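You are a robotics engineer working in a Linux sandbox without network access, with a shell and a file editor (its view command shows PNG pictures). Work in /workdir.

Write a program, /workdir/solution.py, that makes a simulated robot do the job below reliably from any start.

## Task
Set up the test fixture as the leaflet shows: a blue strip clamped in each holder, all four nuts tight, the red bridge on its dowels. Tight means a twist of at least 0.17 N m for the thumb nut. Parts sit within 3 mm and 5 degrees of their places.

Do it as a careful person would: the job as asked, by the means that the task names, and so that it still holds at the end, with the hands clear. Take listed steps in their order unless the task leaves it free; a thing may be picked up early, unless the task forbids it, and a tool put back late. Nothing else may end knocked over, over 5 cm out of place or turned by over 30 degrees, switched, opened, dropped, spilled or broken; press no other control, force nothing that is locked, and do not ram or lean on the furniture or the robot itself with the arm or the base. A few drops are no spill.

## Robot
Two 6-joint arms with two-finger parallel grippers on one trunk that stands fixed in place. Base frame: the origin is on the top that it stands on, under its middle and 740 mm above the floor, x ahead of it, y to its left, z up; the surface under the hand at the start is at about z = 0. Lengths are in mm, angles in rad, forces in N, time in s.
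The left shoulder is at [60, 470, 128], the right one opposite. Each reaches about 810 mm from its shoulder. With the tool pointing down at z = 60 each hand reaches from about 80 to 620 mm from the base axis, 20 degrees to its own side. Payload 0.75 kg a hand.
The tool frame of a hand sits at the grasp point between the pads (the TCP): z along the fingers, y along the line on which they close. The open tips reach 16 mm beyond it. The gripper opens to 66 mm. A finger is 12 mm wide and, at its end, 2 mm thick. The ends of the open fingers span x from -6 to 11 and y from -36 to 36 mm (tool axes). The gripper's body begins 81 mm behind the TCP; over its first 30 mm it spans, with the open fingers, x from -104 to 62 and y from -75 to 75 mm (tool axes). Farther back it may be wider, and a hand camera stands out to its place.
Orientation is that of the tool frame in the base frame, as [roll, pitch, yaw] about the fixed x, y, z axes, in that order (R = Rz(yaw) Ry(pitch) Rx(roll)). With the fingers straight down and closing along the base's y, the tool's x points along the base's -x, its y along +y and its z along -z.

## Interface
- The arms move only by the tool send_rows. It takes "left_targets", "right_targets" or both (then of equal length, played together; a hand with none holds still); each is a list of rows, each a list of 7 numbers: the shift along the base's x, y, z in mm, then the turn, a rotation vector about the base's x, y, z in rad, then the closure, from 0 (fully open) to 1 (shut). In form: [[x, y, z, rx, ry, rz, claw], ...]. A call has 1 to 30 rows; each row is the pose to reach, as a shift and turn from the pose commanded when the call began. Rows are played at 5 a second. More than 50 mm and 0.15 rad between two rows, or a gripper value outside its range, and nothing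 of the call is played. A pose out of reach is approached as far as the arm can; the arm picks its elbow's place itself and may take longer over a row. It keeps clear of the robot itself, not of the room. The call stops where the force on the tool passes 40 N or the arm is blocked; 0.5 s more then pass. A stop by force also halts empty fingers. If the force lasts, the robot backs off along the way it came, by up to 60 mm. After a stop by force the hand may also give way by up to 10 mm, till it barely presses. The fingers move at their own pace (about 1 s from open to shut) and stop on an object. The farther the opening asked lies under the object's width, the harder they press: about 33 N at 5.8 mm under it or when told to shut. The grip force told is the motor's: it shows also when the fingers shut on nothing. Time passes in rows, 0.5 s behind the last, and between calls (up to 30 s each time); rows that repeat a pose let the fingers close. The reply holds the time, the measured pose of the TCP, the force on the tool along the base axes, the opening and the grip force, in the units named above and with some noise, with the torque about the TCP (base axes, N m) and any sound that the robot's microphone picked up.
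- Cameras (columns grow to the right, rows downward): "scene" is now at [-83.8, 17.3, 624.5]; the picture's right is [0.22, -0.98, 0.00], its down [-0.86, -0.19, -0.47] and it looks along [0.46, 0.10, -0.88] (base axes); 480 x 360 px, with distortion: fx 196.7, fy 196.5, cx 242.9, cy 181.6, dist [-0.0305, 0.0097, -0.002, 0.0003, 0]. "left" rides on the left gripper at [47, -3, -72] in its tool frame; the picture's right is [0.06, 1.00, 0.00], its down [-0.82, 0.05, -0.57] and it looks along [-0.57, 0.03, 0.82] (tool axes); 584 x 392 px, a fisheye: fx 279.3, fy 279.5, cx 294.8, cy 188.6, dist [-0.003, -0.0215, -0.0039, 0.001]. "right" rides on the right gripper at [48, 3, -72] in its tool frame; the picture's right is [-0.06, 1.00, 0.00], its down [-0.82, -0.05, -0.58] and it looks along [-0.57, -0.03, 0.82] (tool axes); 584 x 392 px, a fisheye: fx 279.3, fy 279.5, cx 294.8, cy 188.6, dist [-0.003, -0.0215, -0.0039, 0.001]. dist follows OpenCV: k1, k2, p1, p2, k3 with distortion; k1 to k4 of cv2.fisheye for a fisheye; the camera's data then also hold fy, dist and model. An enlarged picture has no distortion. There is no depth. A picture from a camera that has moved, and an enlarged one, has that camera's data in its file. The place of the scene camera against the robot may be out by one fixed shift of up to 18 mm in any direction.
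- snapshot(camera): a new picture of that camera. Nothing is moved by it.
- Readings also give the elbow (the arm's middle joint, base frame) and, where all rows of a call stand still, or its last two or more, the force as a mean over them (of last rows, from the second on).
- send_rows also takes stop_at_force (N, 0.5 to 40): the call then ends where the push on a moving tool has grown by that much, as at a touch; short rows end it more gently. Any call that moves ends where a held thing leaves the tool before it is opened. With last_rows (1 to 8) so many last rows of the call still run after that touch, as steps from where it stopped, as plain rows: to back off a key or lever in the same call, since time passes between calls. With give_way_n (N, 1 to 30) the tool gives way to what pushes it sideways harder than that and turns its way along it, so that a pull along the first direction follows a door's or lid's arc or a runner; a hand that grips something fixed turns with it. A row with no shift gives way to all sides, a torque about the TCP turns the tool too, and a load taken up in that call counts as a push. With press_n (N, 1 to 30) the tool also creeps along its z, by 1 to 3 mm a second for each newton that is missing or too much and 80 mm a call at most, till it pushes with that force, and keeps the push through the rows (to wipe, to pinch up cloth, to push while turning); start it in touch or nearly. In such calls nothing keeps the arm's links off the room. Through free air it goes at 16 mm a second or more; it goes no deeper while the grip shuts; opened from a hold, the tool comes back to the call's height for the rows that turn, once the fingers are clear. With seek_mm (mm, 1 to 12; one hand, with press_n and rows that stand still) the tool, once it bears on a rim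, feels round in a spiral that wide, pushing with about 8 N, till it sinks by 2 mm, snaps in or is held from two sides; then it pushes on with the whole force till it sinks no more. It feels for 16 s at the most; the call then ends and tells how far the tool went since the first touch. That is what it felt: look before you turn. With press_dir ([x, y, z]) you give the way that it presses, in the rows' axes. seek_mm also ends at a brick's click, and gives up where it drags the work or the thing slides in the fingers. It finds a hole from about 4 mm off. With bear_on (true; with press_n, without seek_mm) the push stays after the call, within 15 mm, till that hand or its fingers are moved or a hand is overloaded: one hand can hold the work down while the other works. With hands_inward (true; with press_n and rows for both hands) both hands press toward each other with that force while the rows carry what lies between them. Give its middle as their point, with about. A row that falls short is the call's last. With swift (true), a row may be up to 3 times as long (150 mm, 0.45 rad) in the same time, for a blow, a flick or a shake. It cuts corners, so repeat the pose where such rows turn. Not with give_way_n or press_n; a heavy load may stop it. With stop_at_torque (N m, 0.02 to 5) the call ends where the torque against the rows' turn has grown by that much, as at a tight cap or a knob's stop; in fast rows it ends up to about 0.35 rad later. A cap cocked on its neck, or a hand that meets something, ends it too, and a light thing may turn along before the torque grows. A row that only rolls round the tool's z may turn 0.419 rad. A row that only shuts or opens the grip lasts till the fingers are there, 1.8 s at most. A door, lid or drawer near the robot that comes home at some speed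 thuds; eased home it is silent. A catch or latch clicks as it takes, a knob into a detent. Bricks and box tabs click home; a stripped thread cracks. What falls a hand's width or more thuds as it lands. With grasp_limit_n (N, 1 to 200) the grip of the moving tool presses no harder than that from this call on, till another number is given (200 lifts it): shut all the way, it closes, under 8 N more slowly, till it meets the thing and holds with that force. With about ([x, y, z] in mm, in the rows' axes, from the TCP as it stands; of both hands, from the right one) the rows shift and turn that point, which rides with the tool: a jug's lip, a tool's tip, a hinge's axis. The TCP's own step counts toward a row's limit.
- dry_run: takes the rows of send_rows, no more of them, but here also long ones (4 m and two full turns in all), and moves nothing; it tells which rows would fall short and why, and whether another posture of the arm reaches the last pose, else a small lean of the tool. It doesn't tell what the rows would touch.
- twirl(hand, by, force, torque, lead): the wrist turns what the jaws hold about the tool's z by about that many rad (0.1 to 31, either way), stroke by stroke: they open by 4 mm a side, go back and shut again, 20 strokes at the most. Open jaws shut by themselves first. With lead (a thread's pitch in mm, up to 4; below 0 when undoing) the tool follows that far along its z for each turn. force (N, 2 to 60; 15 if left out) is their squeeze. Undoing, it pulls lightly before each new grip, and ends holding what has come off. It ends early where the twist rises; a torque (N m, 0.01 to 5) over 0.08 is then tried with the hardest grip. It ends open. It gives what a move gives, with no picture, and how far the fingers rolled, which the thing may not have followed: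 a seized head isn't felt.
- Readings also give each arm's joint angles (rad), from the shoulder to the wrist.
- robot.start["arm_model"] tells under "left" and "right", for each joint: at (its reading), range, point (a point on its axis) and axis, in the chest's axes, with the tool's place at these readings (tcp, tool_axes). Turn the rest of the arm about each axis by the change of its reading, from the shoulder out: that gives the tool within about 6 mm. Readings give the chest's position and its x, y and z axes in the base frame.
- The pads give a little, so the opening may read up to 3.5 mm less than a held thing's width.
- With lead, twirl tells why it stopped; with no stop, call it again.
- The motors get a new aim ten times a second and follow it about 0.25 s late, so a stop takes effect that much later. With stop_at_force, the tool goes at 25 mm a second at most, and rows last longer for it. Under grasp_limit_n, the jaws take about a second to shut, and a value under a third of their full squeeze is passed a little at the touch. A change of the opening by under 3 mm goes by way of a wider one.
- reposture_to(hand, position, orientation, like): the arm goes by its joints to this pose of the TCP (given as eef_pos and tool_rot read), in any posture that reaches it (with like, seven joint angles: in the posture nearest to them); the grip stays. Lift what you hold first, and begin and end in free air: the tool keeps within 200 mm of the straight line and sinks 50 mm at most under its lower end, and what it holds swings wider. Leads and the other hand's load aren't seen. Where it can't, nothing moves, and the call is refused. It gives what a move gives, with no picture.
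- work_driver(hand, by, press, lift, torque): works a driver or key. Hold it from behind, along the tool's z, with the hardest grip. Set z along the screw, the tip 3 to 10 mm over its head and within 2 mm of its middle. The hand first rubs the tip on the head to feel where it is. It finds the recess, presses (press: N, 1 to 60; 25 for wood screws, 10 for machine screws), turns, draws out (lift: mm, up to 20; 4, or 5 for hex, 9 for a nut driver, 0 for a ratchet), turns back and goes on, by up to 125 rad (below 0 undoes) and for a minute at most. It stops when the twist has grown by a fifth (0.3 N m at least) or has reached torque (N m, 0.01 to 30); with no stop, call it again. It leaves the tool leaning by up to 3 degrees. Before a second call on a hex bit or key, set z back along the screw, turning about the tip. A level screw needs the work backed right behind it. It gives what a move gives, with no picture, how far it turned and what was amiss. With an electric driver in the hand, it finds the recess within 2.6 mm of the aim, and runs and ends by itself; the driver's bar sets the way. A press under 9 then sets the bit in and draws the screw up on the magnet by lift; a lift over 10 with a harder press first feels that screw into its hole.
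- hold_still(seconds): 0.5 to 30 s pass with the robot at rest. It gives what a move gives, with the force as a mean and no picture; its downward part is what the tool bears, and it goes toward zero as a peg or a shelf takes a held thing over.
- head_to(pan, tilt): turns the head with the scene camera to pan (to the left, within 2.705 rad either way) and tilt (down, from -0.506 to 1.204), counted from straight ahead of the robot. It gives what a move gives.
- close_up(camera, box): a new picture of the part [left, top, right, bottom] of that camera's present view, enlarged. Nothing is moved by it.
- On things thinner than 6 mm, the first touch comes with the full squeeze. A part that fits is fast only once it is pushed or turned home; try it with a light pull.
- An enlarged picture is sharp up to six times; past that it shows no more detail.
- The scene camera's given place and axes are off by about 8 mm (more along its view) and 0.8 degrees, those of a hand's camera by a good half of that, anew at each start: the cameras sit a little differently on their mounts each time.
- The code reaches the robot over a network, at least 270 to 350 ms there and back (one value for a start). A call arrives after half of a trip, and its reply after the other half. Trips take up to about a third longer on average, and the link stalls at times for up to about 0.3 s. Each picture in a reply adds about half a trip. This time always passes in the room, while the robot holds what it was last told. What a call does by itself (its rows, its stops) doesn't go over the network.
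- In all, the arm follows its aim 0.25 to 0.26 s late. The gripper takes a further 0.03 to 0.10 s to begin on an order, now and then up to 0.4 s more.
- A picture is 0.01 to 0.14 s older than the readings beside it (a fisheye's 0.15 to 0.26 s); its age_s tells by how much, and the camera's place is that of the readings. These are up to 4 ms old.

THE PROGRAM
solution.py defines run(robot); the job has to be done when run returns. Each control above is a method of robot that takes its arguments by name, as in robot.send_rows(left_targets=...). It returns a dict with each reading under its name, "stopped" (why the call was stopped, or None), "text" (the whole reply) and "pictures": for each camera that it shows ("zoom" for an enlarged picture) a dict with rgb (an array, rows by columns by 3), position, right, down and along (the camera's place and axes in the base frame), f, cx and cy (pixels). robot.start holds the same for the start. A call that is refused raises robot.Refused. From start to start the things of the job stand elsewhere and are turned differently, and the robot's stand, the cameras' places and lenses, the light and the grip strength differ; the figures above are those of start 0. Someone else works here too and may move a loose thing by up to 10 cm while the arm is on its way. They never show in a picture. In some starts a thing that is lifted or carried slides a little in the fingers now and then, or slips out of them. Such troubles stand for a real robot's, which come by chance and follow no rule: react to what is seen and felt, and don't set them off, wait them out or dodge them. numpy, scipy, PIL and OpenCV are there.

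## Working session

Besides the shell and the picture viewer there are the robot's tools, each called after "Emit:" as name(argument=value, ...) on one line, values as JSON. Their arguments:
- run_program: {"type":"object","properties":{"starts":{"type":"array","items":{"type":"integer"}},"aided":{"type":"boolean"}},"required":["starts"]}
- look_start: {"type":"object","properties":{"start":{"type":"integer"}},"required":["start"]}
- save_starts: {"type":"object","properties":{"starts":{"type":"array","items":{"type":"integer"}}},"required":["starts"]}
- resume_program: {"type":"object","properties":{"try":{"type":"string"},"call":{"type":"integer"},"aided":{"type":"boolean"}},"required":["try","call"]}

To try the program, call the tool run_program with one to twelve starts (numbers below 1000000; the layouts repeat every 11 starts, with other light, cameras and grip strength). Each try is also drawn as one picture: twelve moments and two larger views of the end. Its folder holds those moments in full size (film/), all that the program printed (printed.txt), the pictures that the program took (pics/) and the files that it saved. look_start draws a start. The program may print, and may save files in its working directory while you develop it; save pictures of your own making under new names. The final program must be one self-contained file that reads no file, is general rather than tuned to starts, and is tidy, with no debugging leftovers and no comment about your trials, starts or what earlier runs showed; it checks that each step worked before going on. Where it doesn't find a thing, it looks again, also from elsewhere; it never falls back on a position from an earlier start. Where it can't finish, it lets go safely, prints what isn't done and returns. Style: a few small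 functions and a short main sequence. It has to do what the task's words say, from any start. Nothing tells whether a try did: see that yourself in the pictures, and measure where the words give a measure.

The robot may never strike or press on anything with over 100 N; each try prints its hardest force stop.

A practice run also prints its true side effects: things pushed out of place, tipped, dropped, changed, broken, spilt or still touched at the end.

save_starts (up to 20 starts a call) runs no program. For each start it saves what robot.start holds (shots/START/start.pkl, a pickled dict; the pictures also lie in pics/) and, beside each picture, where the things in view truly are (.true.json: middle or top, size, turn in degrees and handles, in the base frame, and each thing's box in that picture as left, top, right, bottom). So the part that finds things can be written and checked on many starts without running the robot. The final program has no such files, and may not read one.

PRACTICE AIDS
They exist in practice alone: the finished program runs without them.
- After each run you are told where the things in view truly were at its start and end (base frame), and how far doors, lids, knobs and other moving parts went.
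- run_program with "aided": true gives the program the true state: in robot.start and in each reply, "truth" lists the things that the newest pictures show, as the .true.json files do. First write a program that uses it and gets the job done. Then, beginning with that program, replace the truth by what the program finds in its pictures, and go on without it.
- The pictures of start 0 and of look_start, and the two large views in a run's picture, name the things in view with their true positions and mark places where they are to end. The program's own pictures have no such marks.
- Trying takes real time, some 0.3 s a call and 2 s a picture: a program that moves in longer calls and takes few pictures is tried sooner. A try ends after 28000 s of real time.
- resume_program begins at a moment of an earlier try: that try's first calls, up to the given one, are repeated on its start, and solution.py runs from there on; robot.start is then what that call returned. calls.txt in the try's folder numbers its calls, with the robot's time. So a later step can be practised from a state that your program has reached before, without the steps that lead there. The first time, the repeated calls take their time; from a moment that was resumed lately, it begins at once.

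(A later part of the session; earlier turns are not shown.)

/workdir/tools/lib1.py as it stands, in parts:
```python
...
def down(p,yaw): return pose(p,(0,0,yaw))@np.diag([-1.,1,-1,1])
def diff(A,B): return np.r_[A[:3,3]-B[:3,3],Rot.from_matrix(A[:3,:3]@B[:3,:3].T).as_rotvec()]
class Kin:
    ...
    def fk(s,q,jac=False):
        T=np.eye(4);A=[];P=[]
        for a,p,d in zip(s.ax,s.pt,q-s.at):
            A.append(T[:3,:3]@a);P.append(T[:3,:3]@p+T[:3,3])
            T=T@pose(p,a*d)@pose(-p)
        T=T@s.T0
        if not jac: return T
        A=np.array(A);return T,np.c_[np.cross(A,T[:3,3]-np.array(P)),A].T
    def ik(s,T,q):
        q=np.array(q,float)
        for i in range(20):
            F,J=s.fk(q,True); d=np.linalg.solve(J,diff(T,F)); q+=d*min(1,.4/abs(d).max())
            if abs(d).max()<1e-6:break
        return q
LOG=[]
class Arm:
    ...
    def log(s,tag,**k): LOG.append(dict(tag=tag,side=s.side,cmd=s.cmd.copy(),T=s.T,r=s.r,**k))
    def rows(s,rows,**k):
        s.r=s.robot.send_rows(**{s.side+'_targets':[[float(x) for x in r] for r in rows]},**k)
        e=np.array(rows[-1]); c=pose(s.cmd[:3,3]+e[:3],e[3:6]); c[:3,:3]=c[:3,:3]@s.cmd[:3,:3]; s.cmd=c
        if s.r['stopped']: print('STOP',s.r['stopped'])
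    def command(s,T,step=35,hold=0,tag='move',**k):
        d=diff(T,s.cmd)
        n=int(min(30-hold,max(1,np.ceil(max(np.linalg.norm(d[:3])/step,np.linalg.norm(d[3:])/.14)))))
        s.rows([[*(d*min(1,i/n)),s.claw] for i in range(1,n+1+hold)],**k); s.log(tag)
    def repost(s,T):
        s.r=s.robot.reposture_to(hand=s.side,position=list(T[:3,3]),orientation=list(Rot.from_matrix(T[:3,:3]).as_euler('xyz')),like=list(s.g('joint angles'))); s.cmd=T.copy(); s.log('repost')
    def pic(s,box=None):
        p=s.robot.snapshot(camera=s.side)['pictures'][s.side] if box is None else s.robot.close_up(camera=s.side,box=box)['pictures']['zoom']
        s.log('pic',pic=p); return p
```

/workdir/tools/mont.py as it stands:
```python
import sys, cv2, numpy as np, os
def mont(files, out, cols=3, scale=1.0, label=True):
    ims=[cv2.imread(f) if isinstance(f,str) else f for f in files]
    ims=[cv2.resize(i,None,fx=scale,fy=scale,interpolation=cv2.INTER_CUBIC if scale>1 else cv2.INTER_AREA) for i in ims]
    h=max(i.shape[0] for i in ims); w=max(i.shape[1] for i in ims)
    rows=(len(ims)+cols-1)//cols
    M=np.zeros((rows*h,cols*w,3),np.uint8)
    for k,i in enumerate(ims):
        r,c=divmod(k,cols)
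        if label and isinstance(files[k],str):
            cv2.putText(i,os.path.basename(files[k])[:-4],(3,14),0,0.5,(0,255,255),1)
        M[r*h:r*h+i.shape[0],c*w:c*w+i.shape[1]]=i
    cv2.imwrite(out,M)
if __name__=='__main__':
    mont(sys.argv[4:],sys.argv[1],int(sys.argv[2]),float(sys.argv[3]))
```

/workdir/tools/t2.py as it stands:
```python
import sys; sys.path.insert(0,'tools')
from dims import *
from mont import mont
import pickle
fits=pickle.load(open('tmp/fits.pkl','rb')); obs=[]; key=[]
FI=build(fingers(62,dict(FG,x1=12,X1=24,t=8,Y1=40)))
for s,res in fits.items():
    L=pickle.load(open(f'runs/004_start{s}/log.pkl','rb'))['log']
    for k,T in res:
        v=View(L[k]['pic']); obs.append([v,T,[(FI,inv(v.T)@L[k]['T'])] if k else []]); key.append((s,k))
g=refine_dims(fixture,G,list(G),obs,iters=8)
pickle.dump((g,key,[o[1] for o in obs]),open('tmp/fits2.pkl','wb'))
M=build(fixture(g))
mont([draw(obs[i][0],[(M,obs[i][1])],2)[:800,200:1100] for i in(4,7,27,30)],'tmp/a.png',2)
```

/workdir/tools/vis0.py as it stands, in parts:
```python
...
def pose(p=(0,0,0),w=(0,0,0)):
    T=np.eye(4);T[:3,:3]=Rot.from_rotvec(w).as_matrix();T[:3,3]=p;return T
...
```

View /workdir/tmp/a.png

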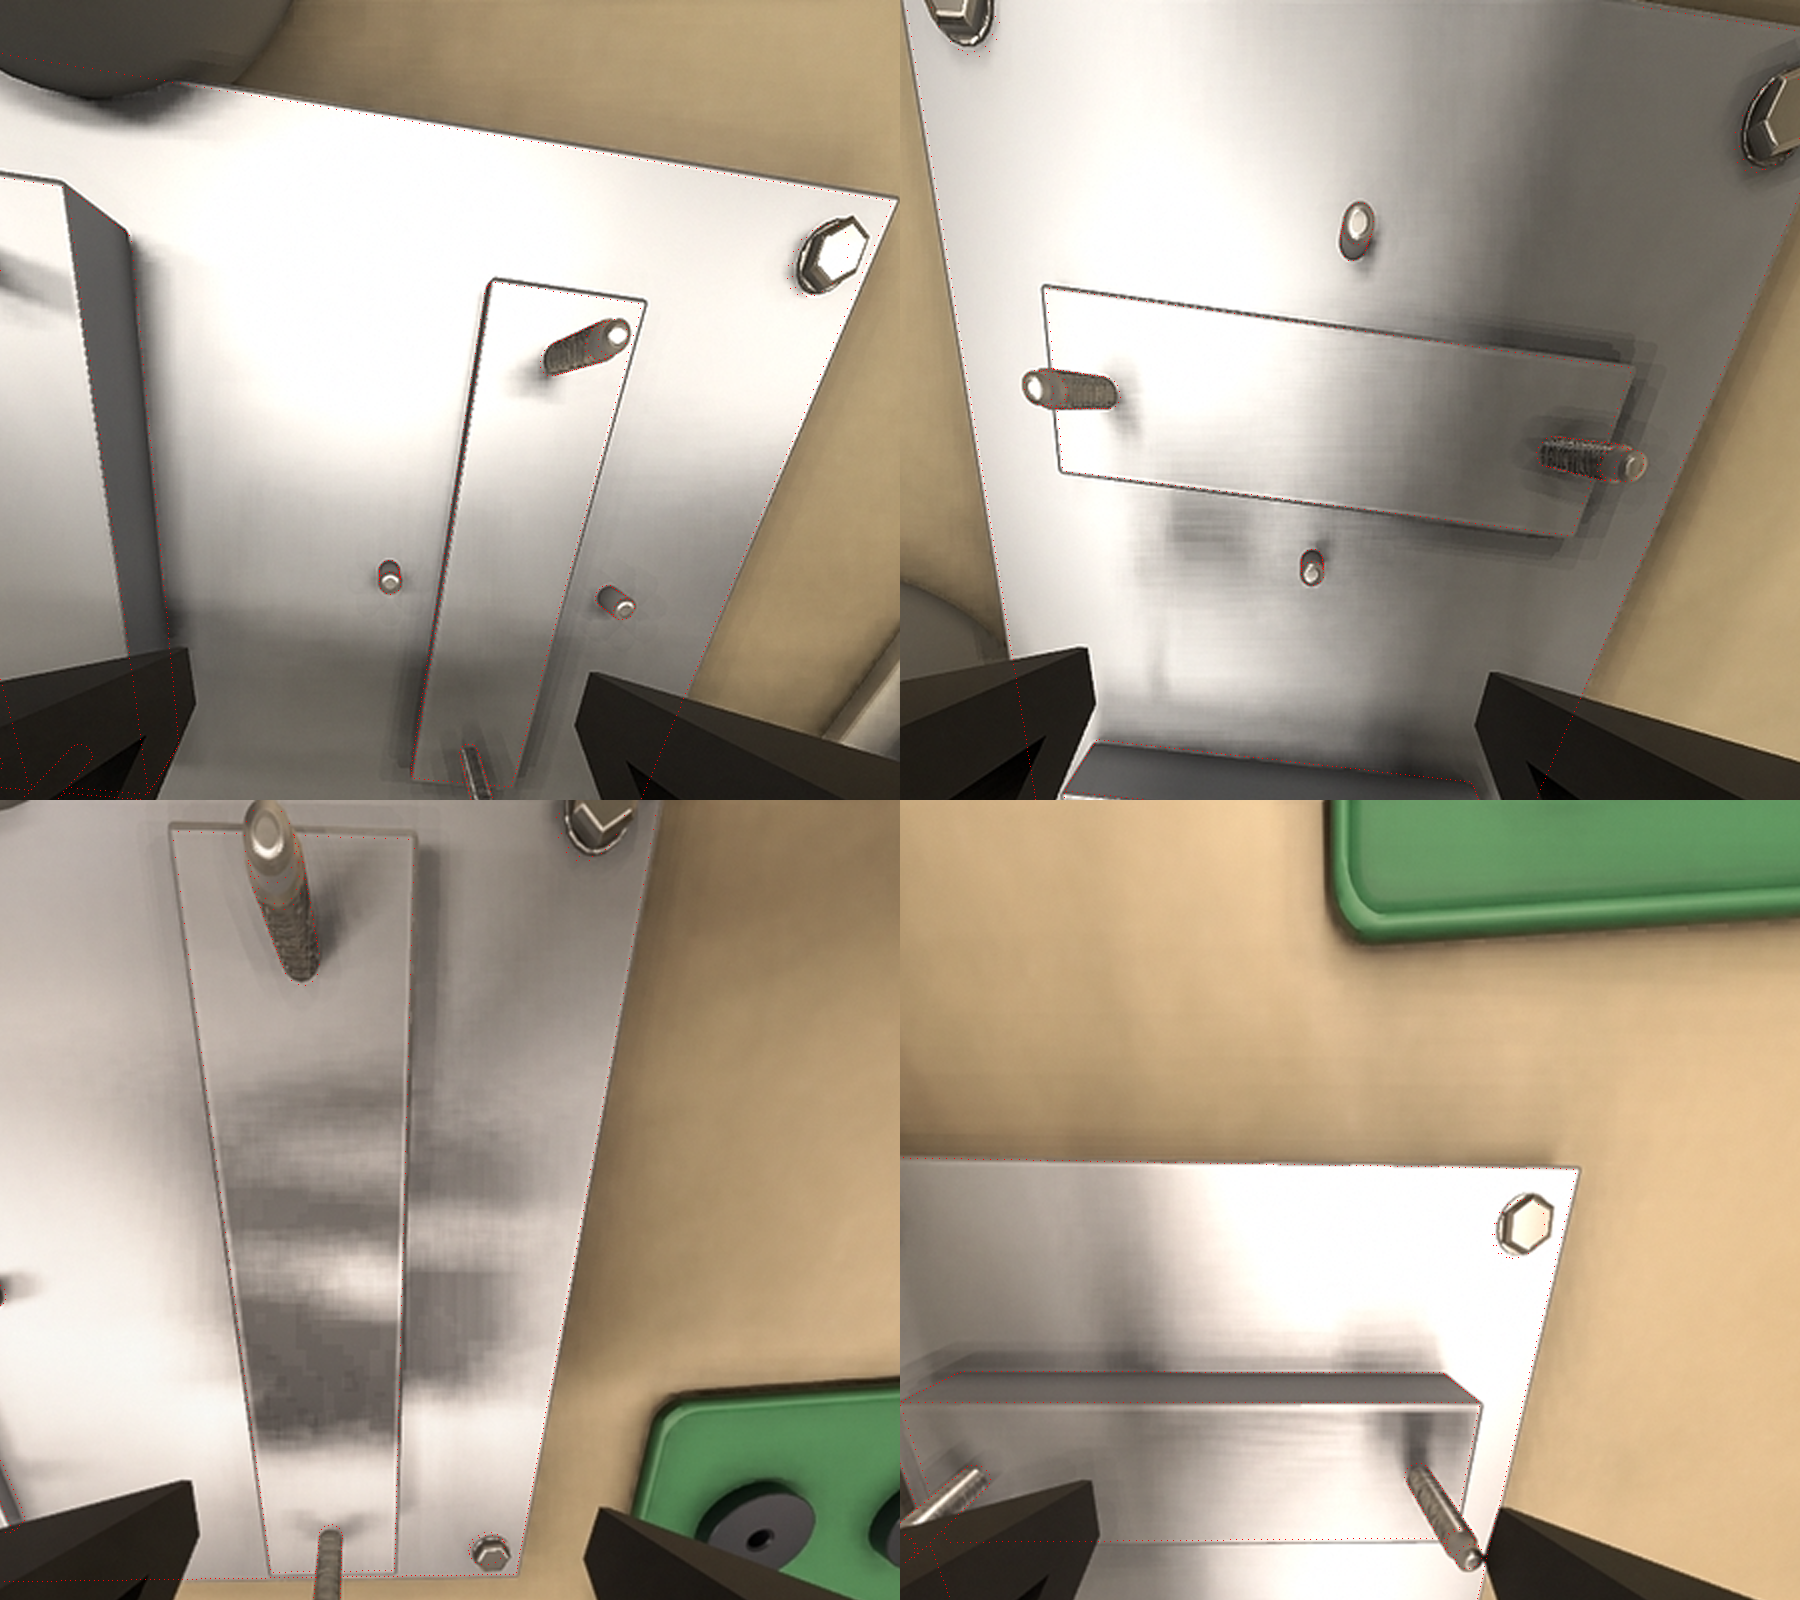

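```bash
cd /workdir; sed -i "s/^G=dict.*/G=dict(pl=169.5,pw=235.5,pz=12,al=123.2,aw=33.2,ly=52,hy=-58,lz=19.8,hz=41.8,sh=33,sd=5.7,th=39,td=4.8,dy=31,dz=26.5,dd=5.6,bx=73,by=106,bd=12,bz=13.5)/" tools/vis0.py; sed -i "s/list(G),obs,iters=8/[k for k in G if k not in('pz',)],obs,iters=4/" tools/t2.py; python3 tools/t2.py
cat > tools/t3.py <<'EOF'
import sys; sys.path.insert(0,'tools')
from vis0 import *
from lib1 import Kin,diff
import pickle
from scipy.optimize import least_squares
g,key,Ts=pickle.load(open('tmp/fits2.pkl','rb'))
for s in (0,1,4,8):
    D=pickle.load(open(f'runs/004_start{s}/log.pkl','rb'));L=D['log']
    for side in('left','right'):
        K=Kin(D['start'],side); O=[]
        for (ss,k),T in zip(key,Ts):
            if ss==s and k and L[k]['side']==side:
                l=L[k]; q=K.ik(l['T'],np.array(l['r'][side+'_joint angles'])[[0,1,3,4,5,6]]); c=l['pic']; C=np.eye(4);C[:3,:3]=Rot.from_matrix(np.c_[c['right'],c['down'],c['along']]).as_matrix();C[:3,3]=c['position']
                O.append((q,inv(l['T'])@C,T,C,K.ik(l['cmd'],q)-q))
        F0=O[0][3]@O[0][2]; F0=pose([*F0[:2,3],0],[0,0,np.arctan2(F0[1,0],F0[0,0])])
        def res(x,pr=True):
            F=pose([*x[12:14],0])@F0@pose(w=[0,0,x[14]]); r=[]
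            for q,Mt,T,C,e in O:
                A=K.fk(q+x[:6])@pose(x[6:9])@Mt@pose(w=x[9:12])@inv(Mt); r.append(diff(F@inv(T)@inv(Mt),A)*[1,1,1,57.3*2,57.3*2,57.3*2])
            return np.r_[np.ravel(r),.2*x/np.r_[[.02]*3,[.05]*3,[4]*3,[.008]*3,20,20,.1]] if pr else np.array(r)*[1,1,1,.5,.5,.5]
        x=least_squares(res,np.zeros(15),x_scale='jac').x
        print(s,side,'dq',np.degrees(x[:6]),'mt',x[6:9],np.degrees(x[9:12]),'F',F0[:2,3]+x[12:14],np.degrees(np.arctan2(F0[1,0],F0[0,0])+x[14]).round(2),'rms',res(x,0).std(0))
        if s==8: print(np.c_[res(x,0),np.degrees([o[4] for o in O])])
EOF
python3 tools/t3.py
cat > tools/t4.py <<'EOF'
import sys; sys.path.insert(0,'tools')
from lib1 import *
D=pickle.load(open(f'runs/004_start1/log.pkl','rb'));L=D['log']
side='left';K=Kin(D['start'],side);pq=pc=0
np.set_printoptions(precision=1)
for l in L:
    if l.get('side')==side and l['tag']!='pic':
        q=K.ik(l['T'],np.array(l['r'][side+'_joint angles'])[[0,1,3,4,5,6]]);c=K.ik(l['cmd'],q)
        print(l['tag'],'dq',(q-pq)*1e3,'cmd-q',(c-q)*1e3,np.array(l['r'][side+'_contact_force']));pq,pc=q,c
EOF
python3 tools/t4.py
```

```text
[0.719 0.292] {'pl': 169.38, 'pw': 235.32, 'al': 123.1, 'aw': 33.08, 'ly': 51.94, 'hy': -58.01, 'lz': 19.72, 'hz': 41.85, 'sh': 32.98, 'sd': 5.67, 'th': 38.91, 'td': 4.8, 'dy': 31.01, 'dz': 26.54, 'dd': 5.57, 'bx': 73.15, 'by': 105.96, 'bd': 11.87, 'bz': 13.55}
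[0.726 0.289] {'pl': 169.31, 'pw': 235.21, 'al': 123.03, 'aw': 32.98, 'ly': 51.9, 'hy': -58.02, 'lz': 19.66, 'hz': 41.86, 'sh': 33.02, 'sd': 5.66, 'th': 38.86, 'td': 4.79, 'dy': 31.01, 'dz': 26.58, 'dd': 5.55, 'bx': 73.51, 'by': 106.07, 'bd': 11.66, 'bz': 13.58}
[0.728 0.288] {'pl': 169.3, 'pw': 235.19, 'al': 123.02, 'aw': 32.97, 'ly': 51.9, 'hy': -58.02, 'lz': 19.64, 'hz': 41.85, 'sh': 33.04, 'sd': 5.66, 'th': 38.86, 'td': 4.78, 'dy': 31.01, 'dz': 26.58, 'dd': 5.54, 'bx': 73.68, 'by': 106.19, 'bd': 11.58, 'bz': 13.52}
0 left dq [-0.2   0.03 -0.36  2.42 -0.48  1.49] mt [-3.39 -0.8  -1.27] [0.16 0.08 0.02] F [127.72  47.7 ] -0.37 rms [0.17 0.22 0.2  0.17 0.07 0.06]
0 right dq [ 0.15  0.23 -0.38  0.01 -0.15  0.16] mt [-2.72 -3.82 -0.18] [ 0.03 -0.14 -0.03] F [129.32  50.83] 0.15 rms [0.21 0.2  0.31 0.09 0.13 0.05]
1 left dq [ 0.24  0.25 -0.17 -2.86  0.43 -1.16] mt [ 0.7  -0.93  4.36] [-0.01 -0.38 -0.21] F [125.12   4.51] -179.58 rms [0.17 0.14 0.21 0.07 0.05 0.05]
1 right dq [ 0.25 -0.1  -0.14 -0.52 -2.06  2.84] mt [-1.47 -2.77 -2.49] [0.45 0.11 0.23] F [127.04   1.32] -179.86 rms [0.27 0.22 0.18 0.08 0.12 0.07]
4 left dq [-0.39 -0.    0.18  3.   -1.   -0.08] mt [-2.95 -3.23  0.3 ] [ 0.48 -0.01 -0.04] F [127.81  47.98] -0.43 rms [0.2  0.25 0.15 0.09 0.08 0.03]
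4 right dq [ 0.38  0.54 -0.21 -3.26  1.17 -0.28] mt [-4.53  2.33  0.63] [ 0.71 -0.05 -0.06] F [130.92  47.3 ] -0.4 rms [0.2  0.17 0.37 0.08 0.07 0.05]
8 left dq [ 0.13  0.05 -0.05 -1.29  0.97 -1.33] mt [-1.36  1.51 -0.4 ] [-0.36 -0.07 -0.07] F [119.08   1.35] -179.67 rms [0.24 0.2  0.29 0.09 0.06 0.2 ]
[[ -0.44  -0.07   0.23  -0.08  -0.03   0.03  -0.06  -0.08  -1.09   0.17   0.36   0.13]
 [ -0.01   0.02  -0.28  -0.11   0.01  -0.02   0.18  -0.1   -1.24   0.04   0.55   0.27]
 [ -0.42  -0.3    0.32  -0.03   0.02   0.03  -0.08  -1.77   0.1   -0.03  -0.34  -0.34]
 [ -0.14  -0.07  -0.05   0.06  -0.02   0.15   0.    -1.19  -0.05   0.12  -0.23  -0.13]
 [  0.25   0.32  -0.46  -0.12   0.02   0.04   0.12  -0.4   -0.87   0.06   0.14   0.08]
 [  0.35  -0.08   0.48  -0.04  -0.13   0.01  -0.15  -1.92  -0.11   0.03  -0.02  -0.37]
 [ -0.03   0.04   0.18   0.03  -0.04   0.15   0.21  -1.51  -0.24  -0.1    0.1    0.27]
 [  0.06   0.04  -0.04   0.02   0.01   0.11  -3.32  14.93 -26.75  -0.83   6.53  -9.14]
 [  0.22   0.38  -0.42  -0.02   0.1   -0.62  -3.41  15.02 -25.43  -3.94   9.94  -7.45]
 [  0.03  -0.26   0.07   0.22  -0.06   0.06  -3.38  17.   -28.45  -2.71  12.84  -6.94]
 [  0.13  -0.01  -0.06  -0.     0.05   0.05  -2.72  15.42 -25.36  -3.6    7.42  -6.71]]
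8 right dq [-0.01  0.29 -0.42  0.84  0.09 -0.54] mt [-9.01 -0.16  5.97] [ 0.07  0.01 -0.  ] F [120.1    1.02] -179.52 rms [0.29 0.13 0.21 0.09 0.13 0.07]
[[-0.28 -0.1   0.19  0.17 -0.02 -0.01  0.06 -0.01 -1.32 -0.06  0.39  0.16]
 [-0.51  0.34  0.05 -0.04 -0.03  0.11  0.1  -0.14 -1.09 -0.06  0.36  0.42]
 [-0.45  0.05  0.27  0.02  0.02 -0.03 -0.01 -1.5  -0.3   0.    0.15 -0.27]
 [-0.17 -0.12 -0.03  0.09 -0.17  0.01  0.03 -0.12 -1.51  0.02  0.73  0.35]
 [ 0.25 -0.02 -0.09 -0.13 -0.02 -0.11  0.04 -1.71 -0.22 -0.06  0.02 -0.03]
 [ 0.02  0.09  0.42  0.07 -0.26  0.05 -0.1  -0.29 -0.86 -0.    0.28 -0.41]
 [ 0.3   0.01 -0.25 -0.13 -0.01 -0.13  0.03 -1.46 -0.29  0.09  0.02  0.04]
 [ 0.26 -0.01 -0.04 -0.02  0.16  0.05 -0.11 -0.11 -1.47  0.05  0.71 -0.25]
 [ 0.33 -0.16 -0.31  0.01  0.22  0.08  0.13 -2.03  0.09  0.06 -0.28 -0.09]
 [ 0.17 -0.12 -0.17 -0.11 -0.06  0.   -0.02 -0.86 -0.55 -0.08 -0.16  0.3 ]
 [ 0.09  0.04 -0.05  0.06  0.03 -0.01 -0.04 -0.78 -0.61 -0.01  0.14 -0.23]]
move dq [ 728.9 -349.4 1919.9    3.6 1571.9   31.4] cmd-q [ 1.   5.8 -2.9 -3.6 -2.8 -2.4] [ 2.7 -2.7  5.2]
repost dq [ 504.3  467.1 -316.5   -3.7 -130.6  501.3] cmd-q [ -0.4   1.3 -21.1   0.5  -0.3  -0.8] [-3.5  9.  -1.7]
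move dq [  83.5  143.2 -165.6    0.4   13.5   85.5] cmd-q [ -2.2   3.7 -23.9   0.1   9.   -4.6] [-3.3 12.  -3.3]
move dq [  62.1  175.7 -266.9    1.8   98.8  756.1] cmd-q [ 2.5 -8.9 -5.8 -1.3 -4.4  6.2] [-2.7 16.3 -4.6]
move dq [  -45.8  -180.8   299.1    -1.5   -98.6 -1607.6] cmd-q [ -1.5 -32.7   3.7  -0.8  -9.2  -5.9] [  2.2 -15.3   3. ]
move dq [  36.1  -10.6  206.2    1.8 -206.9 1599.1] cmd-q [  4.  -22.7   4.   -1.6  -8.8   6.2] [ 1.6 -9.7  1.1]
move dq [  41.5  355.3 -570.6    0.5  206.    41.9] cmd-q [  4.4  -2.8 -22.8  -2.1   7.4   6.3] [-2.1 17.9 -2.8]
move dq [ -107.6   -82.2   174.1    -1.6   -73.1 -2504.3] cmd-q [ -1.9 -32.   -8.4  -2.1   3.6  -3.1] [  4.2 -18.6   0.1]
move dq [  88.4 -243.3  367.    -6.3 -133.4  914. ] cmd-q [ 10.4 -27.4  -2.9   4.8   3.7  13.4] [  4.9 -15.   -2. ]
move dq [ -56.3  314.1 -519.5    4.7  194.2  -52.8] cmd-q [  0.2   0.2 -30.1  -0.   14.4  -0.2] [-3.3 10.3 -0.6]
move dq [ 125.2 -124.4  235.1    2.2  -91.9 1693.6] cmd-q [  4.3 -31.8  -3.8  -1.2   0.6   5.2] [ 1.3 -8.2 -3.8]
move dq [-76.5  -2.  -23.7  -0.1  11.  618.9] cmd-q [ -2.5  -9.3 -13.2  -1.2   1.9   3.1] [-2.9 13.  -2.1]
move dq [   -0.1     2.1    -5.5    -0.3     4.9 -1389.4] cmd-q [ -2.3 -11.1  -8.3  -1.1  -1.7  -7.3] [-2.9 11.6 -2.6]
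step dq [-0.1  0.6 -1.7 -0.   1.1 -0.1] cmd-q [-0.1 -9.7 -8.7  1.9  0.2 -4.2] [-2.2  6.9 -0.8]
step dq [ 0.2  0.4 -0.3  0.  -0.1  0.2] cmd-q [  1.6  -8.  -10.4   4.9   3.3  -1.4] [-0.5  6.   0.5]
step dq [-0.4  2.7 -0.9  8.8  5.4  1.7] cmd-q [  4.   -8.7 -11.6  -0.9   1.   -0.2] [-2.3 14.4 -2.2]
step dq [ 0.4  1.7 -3.5  1.2  3.3 -1.8] cmd-q [  5.5  -8.4 -10.1   0.8   0.7   4.6] [-2.5 13.8 -2.5]
step dq [ 3.4  0.2 -1.   0.   0.8  1.4] cmd-q [  4.1  -6.6 -11.1   3.8   2.9   6.2] [-1.2  7.  -1.2]
step dq [ 1.7  3.4 -3.7  6.6  7.9  2.3] cmd-q [ 4.4 -8.  -9.4  0.2 -2.   6.8] [-2.5 14.5 -1.8]
step dq [ 4.6 -0.1  0.7 -1.1 -2.3  5.8] cmd-q [  1.8  -6.  -12.1   4.2   3.3   4. ] [-1.6 11.4 -1. ]
step dq [ 3.4  2.2 -2.1  4.4  1.6  4.5] cmd-q [  0.4  -6.1 -12.    2.9   4.7   2.5] [-2.3 12.3 -0.6]
step dq [-0.1  0.7 -2.2 -1.3 -0.   0.2] cmd-q [-1.5 -8.8 -7.9  1.2  1.7 -0.7] [-3.4 14.3 -2.7]
step dq [-0.6  0.1 -0.5 -0.   0.4 -0.6] cmd-q [ -2.9 -10.9  -5.4  -1.8  -1.8  -3.1] [-3.1 10.7 -1.9]
step dq [-4.4  0.2 -0.6 -0.1  0.5 -2.4] cmd-q [ -0.5 -13.1  -2.8  -4.7  -5.2  -3.7] [-1.9 12.7 -2.1]
step dq [-0.6  0.1 -1.1 -5.4 -6.4 -8.5] cmd-q [ -1.9 -15.2   0.3  -2.3  -1.8   1.8] [ 0.8 -6.7  3.5]
step dq [-2.1 -0.   1.7 -0.1 -1.7 -2.2] cmd-q [ -1.7 -17.2   0.6  -5.2  -3.2   0.9] [-0.5 -0.2  1.4]
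step dq [-0.9  0.6  3.3 -4.1 -7.1 -1.1] cmd-q [ -2.9 -19.8  -0.7  -4.2   1.   -1. ] [ 1.1 -9.3  2.2]
step dq [-4.4 -1.4  2.7 -0.1 -1.2 -3.4] cmd-q [ -0.5 -20.4  -1.3  -7.1  -0.8  -0.6] [  1.1 -10.6   2.6]
step dq [ 0.1 -0.6  1.6 -4.2 -2.8 -0. ] cmd-q [ -2.5 -21.8  -1.   -5.9  -1.   -3.6] [  2.5 -10.2   2.1]
step dq [-2.5  1.2  1.2 -3.4  1.6 -2.8] cmd-q [ -2.  -25.   -0.1  -5.5  -5.5  -3.7] [  1.7 -12.5   1.1]
step dq [-2.  -0.8  7.1 -2.8 -9.4 -9.4] cmd-q [ -2.  -26.2  -5.2  -5.6   0.8   2.7] [  2.8 -14.5   0.8]
step dq [-3.9 -0.7  0.4 -0.1  0.2 -3.8] cmd-q [ -0.1 -27.5  -3.7  -8.5  -2.4   3.5] [  2.7 -12.7  -0.2]
step dq [ -0.1   0.2   1.  -11.7  -1.2   0.5] cmd-q [ -2.  -29.8  -2.7   0.2  -4.2  -0. ] [  3.3 -16.7   0.7]
step dq [ 0.1 -1.4  1.9 -1.3 -2.1  0.4] cmd-q [ -4.1 -30.4  -2.6  -1.5  -5.1  -3.4] [  1.7 -10.2  -0.3]
step dq [-3.3 -0.5  2.2 -1.6 -6.9 -2.8] cmd-q [ -2.8 -31.8  -2.8  -2.9  -1.2  -3.6] [  3.4 -17.7  -0.3]
step dq [ 0.   0.4  0.1  1.2  1.1 -2.3] cmd-q [ -0.8 -30.2  -4.9  -1.1   0.7   1.7] [  2.1 -11.6  -2.7]
step dq [-0.1 -0.7  1.1  0.  -0.4  1.9] cmd-q [  1.3 -27.5  -8.    1.8   4.1   2.8] [  2.5 -16.5  -0.1]
step dq [ 1.3 -0.5 -0.4  0.2  7.4  8.1] cmd-q [  2.  -25.   -9.6   4.7  -0.4  -2.4] [-0.4  4.7 -5.3]
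step dq [ 3.8 -0.6  0.7  0.1 -0.   3.7] cmd-q [  0.2 -22.4 -12.3   7.6   2.7  -3.1] [ 0.2  2.  -3.9]
step dq [ 0.1 -0.3 -5.4  8.5  8.   0.1] cmd-q [  2.2 -20.1  -8.9   2.   -2.3  -0.2] [-0.8  6.8 -3.8]
step dq [ 2.   0.2 -1.3  0.1  1.2  1.9] cmd-q [  2.2 -18.3  -9.6   5.   -0.5   0.9] [-0.2  1.7 -2.7]
step dq [ 3.1 -0.2  0.7  1.6 -1.7 -1.3] cmd-q [  1.1 -16.1 -12.2   6.4   4.2   5.2] [-0.8  2.  -1.4]
step dq [ 0.7  0.4 -1.6 10.4  0.9  5.5] cmd-q [  2.4 -14.5 -12.6  -1.    6.4   2.7] [ 0.9 -1.6 -1. ]
step dq [ 0.3 -1.4  0.   0.4  5.   0.2] cmd-q [  4.1 -11.  -14.6   1.6   4.4   5.5] [-1.6 10.8 -2.9]
step dq [ 3.3  1.3 -2.8  0.2  1.5  5.3] cmd-q [  2.8 -10.3 -13.8   4.4   5.9   3.2] [-1.9 10.4 -2.7]
step dq [ 0.3  0.  -5.1  7.2  5.7 -1.1] cmd-q [  4.4  -8.3 -10.8   0.3   3.2   7.2] [-2.8 13.3 -2.5]
step dq [ 2.7 -0.1  0.2  0.1 -0.1  2.7] cmd-q [  3.7  -6.2 -13.    3.2   6.3   7.5] [-1.   5.1  0.4]
step dq [ 3.5  3.1 -3.6 -0.2  7.4 12.5] cmd-q [  2.2  -7.3 -11.4   6.4   1.9  -1.9] [-2.5 13.9 -1.7]
step dq [ 0.   1.6 -1.5  7.9  1.2 -0.5] cmd-q [  4.2  -6.9 -11.8   1.5   3.7   1.6] [-1.3 10.  -0.6]
still dq [ 0.4  0.4  0.   0.  -0.4  0.4] cmd-q [  3.8  -7.3 -11.9   1.5   4.2   1.2] [-1.1  4.7  0.5]
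move dq [-385.6 -775.   672.6  -23.    78.2 -397.8] cmd-q [ -4.1 -20.9   2.6   0.2   3.5  -2.5] [ 4.6 -7.5  0.4]
move dq [-722.1  -61.   -50.8    1.7  108.2  -25.1] cmd-q [ -2.3  -1.  -11.6  -1.5   1.5   2.3] [-6.5  2.3 -7. ]
```

```bash
cd /workdir; cat tools/lib1.py - > solution.py <<'EOF'
def box(c,P,h):
    v=np.array(P)-c['position']; v=np.array([v@c['right'],v@c['down'],v@c['along']]); r=np.hypot(*v[:2]); u=v[:2]/r*np.arctan2(r,v[2])*c['f']+[c['cx'],c['cy']]
    return [float(x) for x in (max(0,u[0]-h),max(0,u[1]-h),min(583,u[0]+h),min(391,u[1]+h))]
def run(robot):
  try:
    rng=np.random.default_rng(int(robot.start['pictures']['scene']['f']*10))
    a=Arm(robot,'left');b=Arm(robot,'right')
    a.command(down([230,300,260],-.7)); b.command(down([230,-300,230],.7))
    a.repost(down([230,150,250],-1.57)); b.repost(down([230,-90,200],0))
    c=a.pic(); a.pic(box(c,b.T[:3,3]+[0,0,10],55))
    b.command(down([230,-90,200],1.57)); a.pic(box(c,b.T[:3,3]+[0,0,10],70)); b.pic([110,0,480,260])
    for cl in (.45,.7,1):
        b.claw=cl; b.rows([[0,0,0,0,0,0,cl]]); b.pic([110,0,480,260])
    a.pic(box(c,b.T[:3,3]+[0,0,10],55))
    b.claw=0;b.command(down([250,-350,230],.7))
    for mode in range(4):
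      for i in range(8):
        T=down([150,0,140],0)
        a.command(pose(rng.normal(size=3)*[15,15,5]+[0,0,10])@T@pose(w=rng.normal(size=3)*.03),tag='away')
        if mode==0:
            a.command(pose([0,0,25])@T,tag='pre'); a.command(T,step=3,tag='m0')
        else:
            a.command(T,tag='pre')
            q=a.k.ik(T,a.q); amp=np.array([.008,.022,.018,.014,.014,.014]); n=(0,8,16,28)[mode]
            sg=[(-1)**k for k in range(n)] if mode<3 else [(-1)**(k//2) for k in range(n)]
            a.rows([[*diff(a.k.fk(q+amp*(1-k/n)*sg[k]),T),0] for k in range(n)]+[[0]*7]); a.log('m%d'%mode)
        print(mode,diff(a.T,T)*[1,1,1,57,57,57],(a.k.ik(T,a.q)-a.q)*1e3,a.g('contact_force'))
  finally:
    pickle.dump(dict(start=robot.start,log=LOG),open('log.pkl','wb'))
    print(' '*1500)
EOF
```

```text
(no output)
```

Emit:
run_program(starts=[1], aided=true)

```text
start 1: the program ran to its end; ended at 224 s after 113 calls; force stops 0; side effects: none; picture: runs/006_start1/film.png
truly, at the start (base frame, mm): strip holder middle [200.0, -183.0, 11.0], turned 82.0 degrees; test strip middle [63.0, -218.0, 21.0], turned 84.0 degrees; clamp disc middle [192.0, 196.0, 9.0], turned 94.0 degrees; clamp disc middle [188.0, 255.0, 9.0], turned 94.0 degrees; strip holder middle [255.0, -273.0, 11.0], turned 74.0 degrees; test strip middle [68.0, -168.0, 21.0], turned 84.0 degrees; clamp disc middle [184.0, 315.0, 9.0], turned 94.0 degrees; clamp disc middle [180.0, 375.0, 9.0], turned 94.0 degrees; shadow bridge middle [17.0, 239.0, 23.0], turned 123.0 degrees; thumb nut middle [258.0, 200.0, 12.0], turned 94.0 degrees; thumb nut middle [254.0, 260.0, 12.0], turned 94.0 degrees; thumb nut middle [250.0, 320.0, 12.0], turned 94.0 degrees; thumb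 nut middle [246.0, 379.0, 12.0], turned 94.0 degrees; clamp tray middle [218.0, 287.0, 5.0], turned 94.0 degrees
truly, at the end (base frame, mm): strip holder middle [200.0, -183.0, 11.0], turned 82.0 degrees; test strip middle [63.0, -218.0, 21.0], turned 84.0 degrees; clamp disc middle [192.0, 196.0, 9.0], turned 94.0 degrees; clamp disc middle [188.0, 255.0, 9.0], turned 94.0 degrees; strip holder middle [255.0, -273.0, 11.0], turned 74.0 degrees; test strip middle [68.0, -168.0, 21.0], turned 84.0 degrees; clamp disc middle [184.0, 315.0, 9.0], turned 94.0 degrees; clamp disc middle [180.0, 375.0, 9.0], turned 94.0 degrees; shadow bridge middle [17.0, 239.0, 23.0], turned 123.0 degrees; thumb nut middle [258.0, 200.0, 12.0], turned 94.0 degrees; thumb nut middle [254.0, 260.0, 12.0], turned 94.0 degrees; thumb nut middle [250.0, 320.0, 12.0], turned 94.0 degrees; thumb nut middle [246.0, 379.0, 12.0], turned 94.0 degrees; strip rest middle [66.0, -193.0, 10.0], turned 84.0 degrees; clamp tray middle [218.0, 287.0, 5.0], turned 94.0 degrees; leaflet middle [-205.0, 6.0, 133.0], turned 79.0 degrees
    1.93] [ 2.1 -7.2  2. ]
2 [ -0.5    2.2  -10.4    1.46   0.4    0.03] [  0.7  -16.33  -8.84  -2.07  -1.28   0.46] [-2.9  8.9 -4.7]
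3 [ -0.7    1.4  -12.6    1.52   0.4   -0.04] [ -0.11 -21.01  -8.67  -1.87   2.25   0.82] [ 0.   2.6 -2.7]
3 [ -0.9    1.9  -12.8    1.57   0.4    0.09] [ -0.38 -19.89 -11.18  -1.75   2.66  -1.64] [-1.2  4.3 -4. ]
3 [ -0.4    0.6  -11.     1.4    0.28  -0.04] [ -0.47 -21.53  -2.39  -0.28  -1.17   0.22] [  2.8 -12.5   2.5]
3 [ -1.1    1.2  -10.     1.29   0.28  -0.04] [ -1.51 -16.87  -6.56  -0.68   0.3   -0.77] [ 0.6 -8.2  2.6]
3 [ -0.1    1.9  -10.9    1.52   0.4    0.03] [  1.32 -18.69  -6.71  -1.86  -2.03   1.06] [-1.1  1.9 -0.3]
3 [  0.2    1.4  -10.8    1.29   0.28  -0.21] [  1.19 -17.48  -8.27  -0.55   2.61   4.92] [  2.6 -10.5   2.4]
3 [ -0.5    1.2  -10.4    1.4    0.29   0.03] [ -0.43 -18.96  -4.55  -0.31  -1.58  -0.92] [ 1.3 -3.  -0.9]
3 [  0.     1.3  -11.1    1.4    0.28  -0.21] [  0.59 -19.32  -6.33  -0.17   0.55   4.26] [  1.5 -12.1   2.3]
```

```bash
cd /workdir; cat runs/006_start1/printed.txt | grep -v '^ *$'; python3 tools/mont.py tmp/a.png 4 .85 runs/006_start1/pics/*zoom.png
```

```text
0 [  0.     0.3  -10.4    1.4    0.28  -0.21] [  0.19 -22.59   1.35  -0.18  -3.86   3.87] [  2.4 -10.4   2.6]
0 [-0.6  -0.   -8.5   1.06  0.29  0.09] [ -0.63 -17.9    0.21  -1.46  -1.51  -1.99] [ 1.6 -7.5  3.1]
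0 [ -0.2    1.6  -15.7    2.2    0.4    0.08] [  0.08 -31.11  -2.92   0.34  -5.19  -1.43] [  4.  -17.6   1.4]
0 [-0.2   1.1  -2.1   0.49  0.11  0.03] [ 0.17 -3.34 -1.7  -0.35 -3.77 -0.38] [ 0.5 -1.6  4.7]
0 [ 0.    1.1  -3.5   0.78  0.17 -0.32] [ 0.56 -7.93  0.95 -0.3  -6.94  6.2 ] [ 0.1 -3.   4.9]
0 [ 0.2   0.6  -2.1   0.6  -0.11 -0.09] [-1.01 -6.36  3.14  3.99 -6.81  0.11] [ 0.3 -1.9  4.6]
0 [ 0.1   0.9  -4.1   0.6   0.12  0.38] [ 0.58 -6.68 -3.06 -0.04 -1.03 -6.  ] [ 1.3 -2.9  3.6]
0 [-0.9  -0.2  -1.6   0.43  0.23 -0.21] [-0.89 -6.95  5.78 -2.49 -7.05  2.99] [ 0.7 -1.3  4.5]
1 [ -0.7    1.3  -11.2    1.52   0.4    0.03] [ -0.14 -20.62  -4.6   -1.9   -2.22  -0.4 ] [ 0.  -3.4  0.1]
1 [ -0.7    2.3  -15.5    1.97   0.4    0.03] [ -0.37 -25.19 -11.81  -0.4    1.71  -0.79] [ 0.4 -2.9 -2.6]
1 [ -0.9    1.3  -14.     1.57   0.4   -0.03] [ -0.63 -22.74 -10.6   -1.7    4.92   0.1 ] [ 0.3 -4.1 -3.5]
1 [ -0.3    1.4  -17.1    2.03   0.51  -0.21] [  0.76 -30.66  -8.3   -1.99   2.31   4.79] [  3.5 -19.4   2.3]
1 [ -1.2    2.4  -11.     1.4    0.4    0.09] [ -0.56 -14.71 -13.47  -2.31   2.72  -1.76] [ 1.1 -2.5  0. ]
1 [ -0.8    2.3  -10.6    1.4    0.4    0.09] [  0.22 -15.13 -11.44  -2.29   1.1   -0.99] [-2.2  2.3 -1.3]
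1 [ -0.9    0.8  -15.4    1.97   0.4    0.03] [ -1.36 -30.44  -2.9   -0.43  -1.94  -1.77] [ 0.7 -8.9 -1.1]
1 [ -0.9    2.4  -16.1    2.03   0.29   0.09] [ -1.61 -25.49 -13.36   1.69   2.95  -3.35] [-0.3  3.9 -4.7]
2 [ -0.5    2.1  -12.7    1.69   0.4    0.03] [  0.35 -20.85  -9.33  -1.32  -0.2    0.03] [ 1.  -6.2  0.3]
2 [ -0.3    1.8  -15.6    1.92   0.28  -0.1 ] [ -0.52 -26.33 -10.26   1.46   2.65   0.96] [ 0.5 -1.2 -3. ]
2 [ -1.     2.6  -14.8    1.97   0.51   0.08] [ -0.04 -23.77 -11.77  -2.4   -0.12  -1.15] [ 0.1  1.6 -3.6]
2 [ -0.5    0.5  -12.8    1.4    0.4    0.02] [  0.11 -23.07  -5.96  -2.27   3.56   0.09] [ 0.5 -4.  -1.2]
2 [ -0.9    1.1  -12.8    1.52   0.28  -0.09] [ -1.46 -21.79  -8.07   0.1    2.8    0.19] [ 2.1 -4.5 -0.4]
2 [  0.1    1.3  -13.4    1.57   0.4    0.03] [  1.41 -23.1   -7.99  -1.67   2.67   1.14] [  2.7 -14.1   1.7]
2 [-0.3   0.9  -9.7   1.17  0.28 -0.09] [  0.15 -16.91  -5.47  -1.     1.2    1.93] [ 2.1 -7.2  2. ]
2 [ -0.5    2.2  -10.4    1.46   0.4    0.03] [  0.7  -16.33  -8.84  -2.07  -1.28   0.46] [-2.9  8.9 -4.7]
3 [ -0.7    1.4  -12.6    1.52   0.4   -0.04] [ -0.11 -21.01  -8.67  -1.87   2.25   0.82] [ 0.   2.6 -2.7]
3 [ -0.9    1.9  -12.8    1.57   0.4    0.09] [ -0.38 -19.89 -11.18  -1.75   2.66  -1.64] [-1.2  4.3 -4. ]
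3 [ -0.4    0.6  -11.     1.4    0.28  -0.04] [ -0.47 -21.53  -2.39  -0.28  -1.17   0.22] [  2.8 -12.5   2.5]
3 [ -1.1    1.2  -10.     1.29   0.28  -0.04] [ -1.51 -16.87  -6.56  -0.68   0.3   -0.77] [ 0.6 -8.2  2.6]
3 [ -0.1    1.9  -10.9    1.52   0.4    0.03] [  1.32 -18.69  -6.71  -1.86  -2.03   1.06] [-1.1  1.9 -0.3]
3 [  0.2    1.4  -10.8    1.29   0.28  -0.21] [  1.19 -17.48  -8.27  -0.55   2.61   4.92] [  2.6 -10.5   2.4]
3 [ -0.5    1.2  -10.4    1.4    0.29   0.03] [ -0.43 -18.96  -4.55  -0.31  -1.58  -0.92] [ 1.3 -3.  -0.9]
3 [  0.     1.3  -11.1    1.4    0.28  -0.21] [  0.59 -19.32  -6.33  -0.17   0.55   4.26] [  1.5 -12.1   2.3]
```

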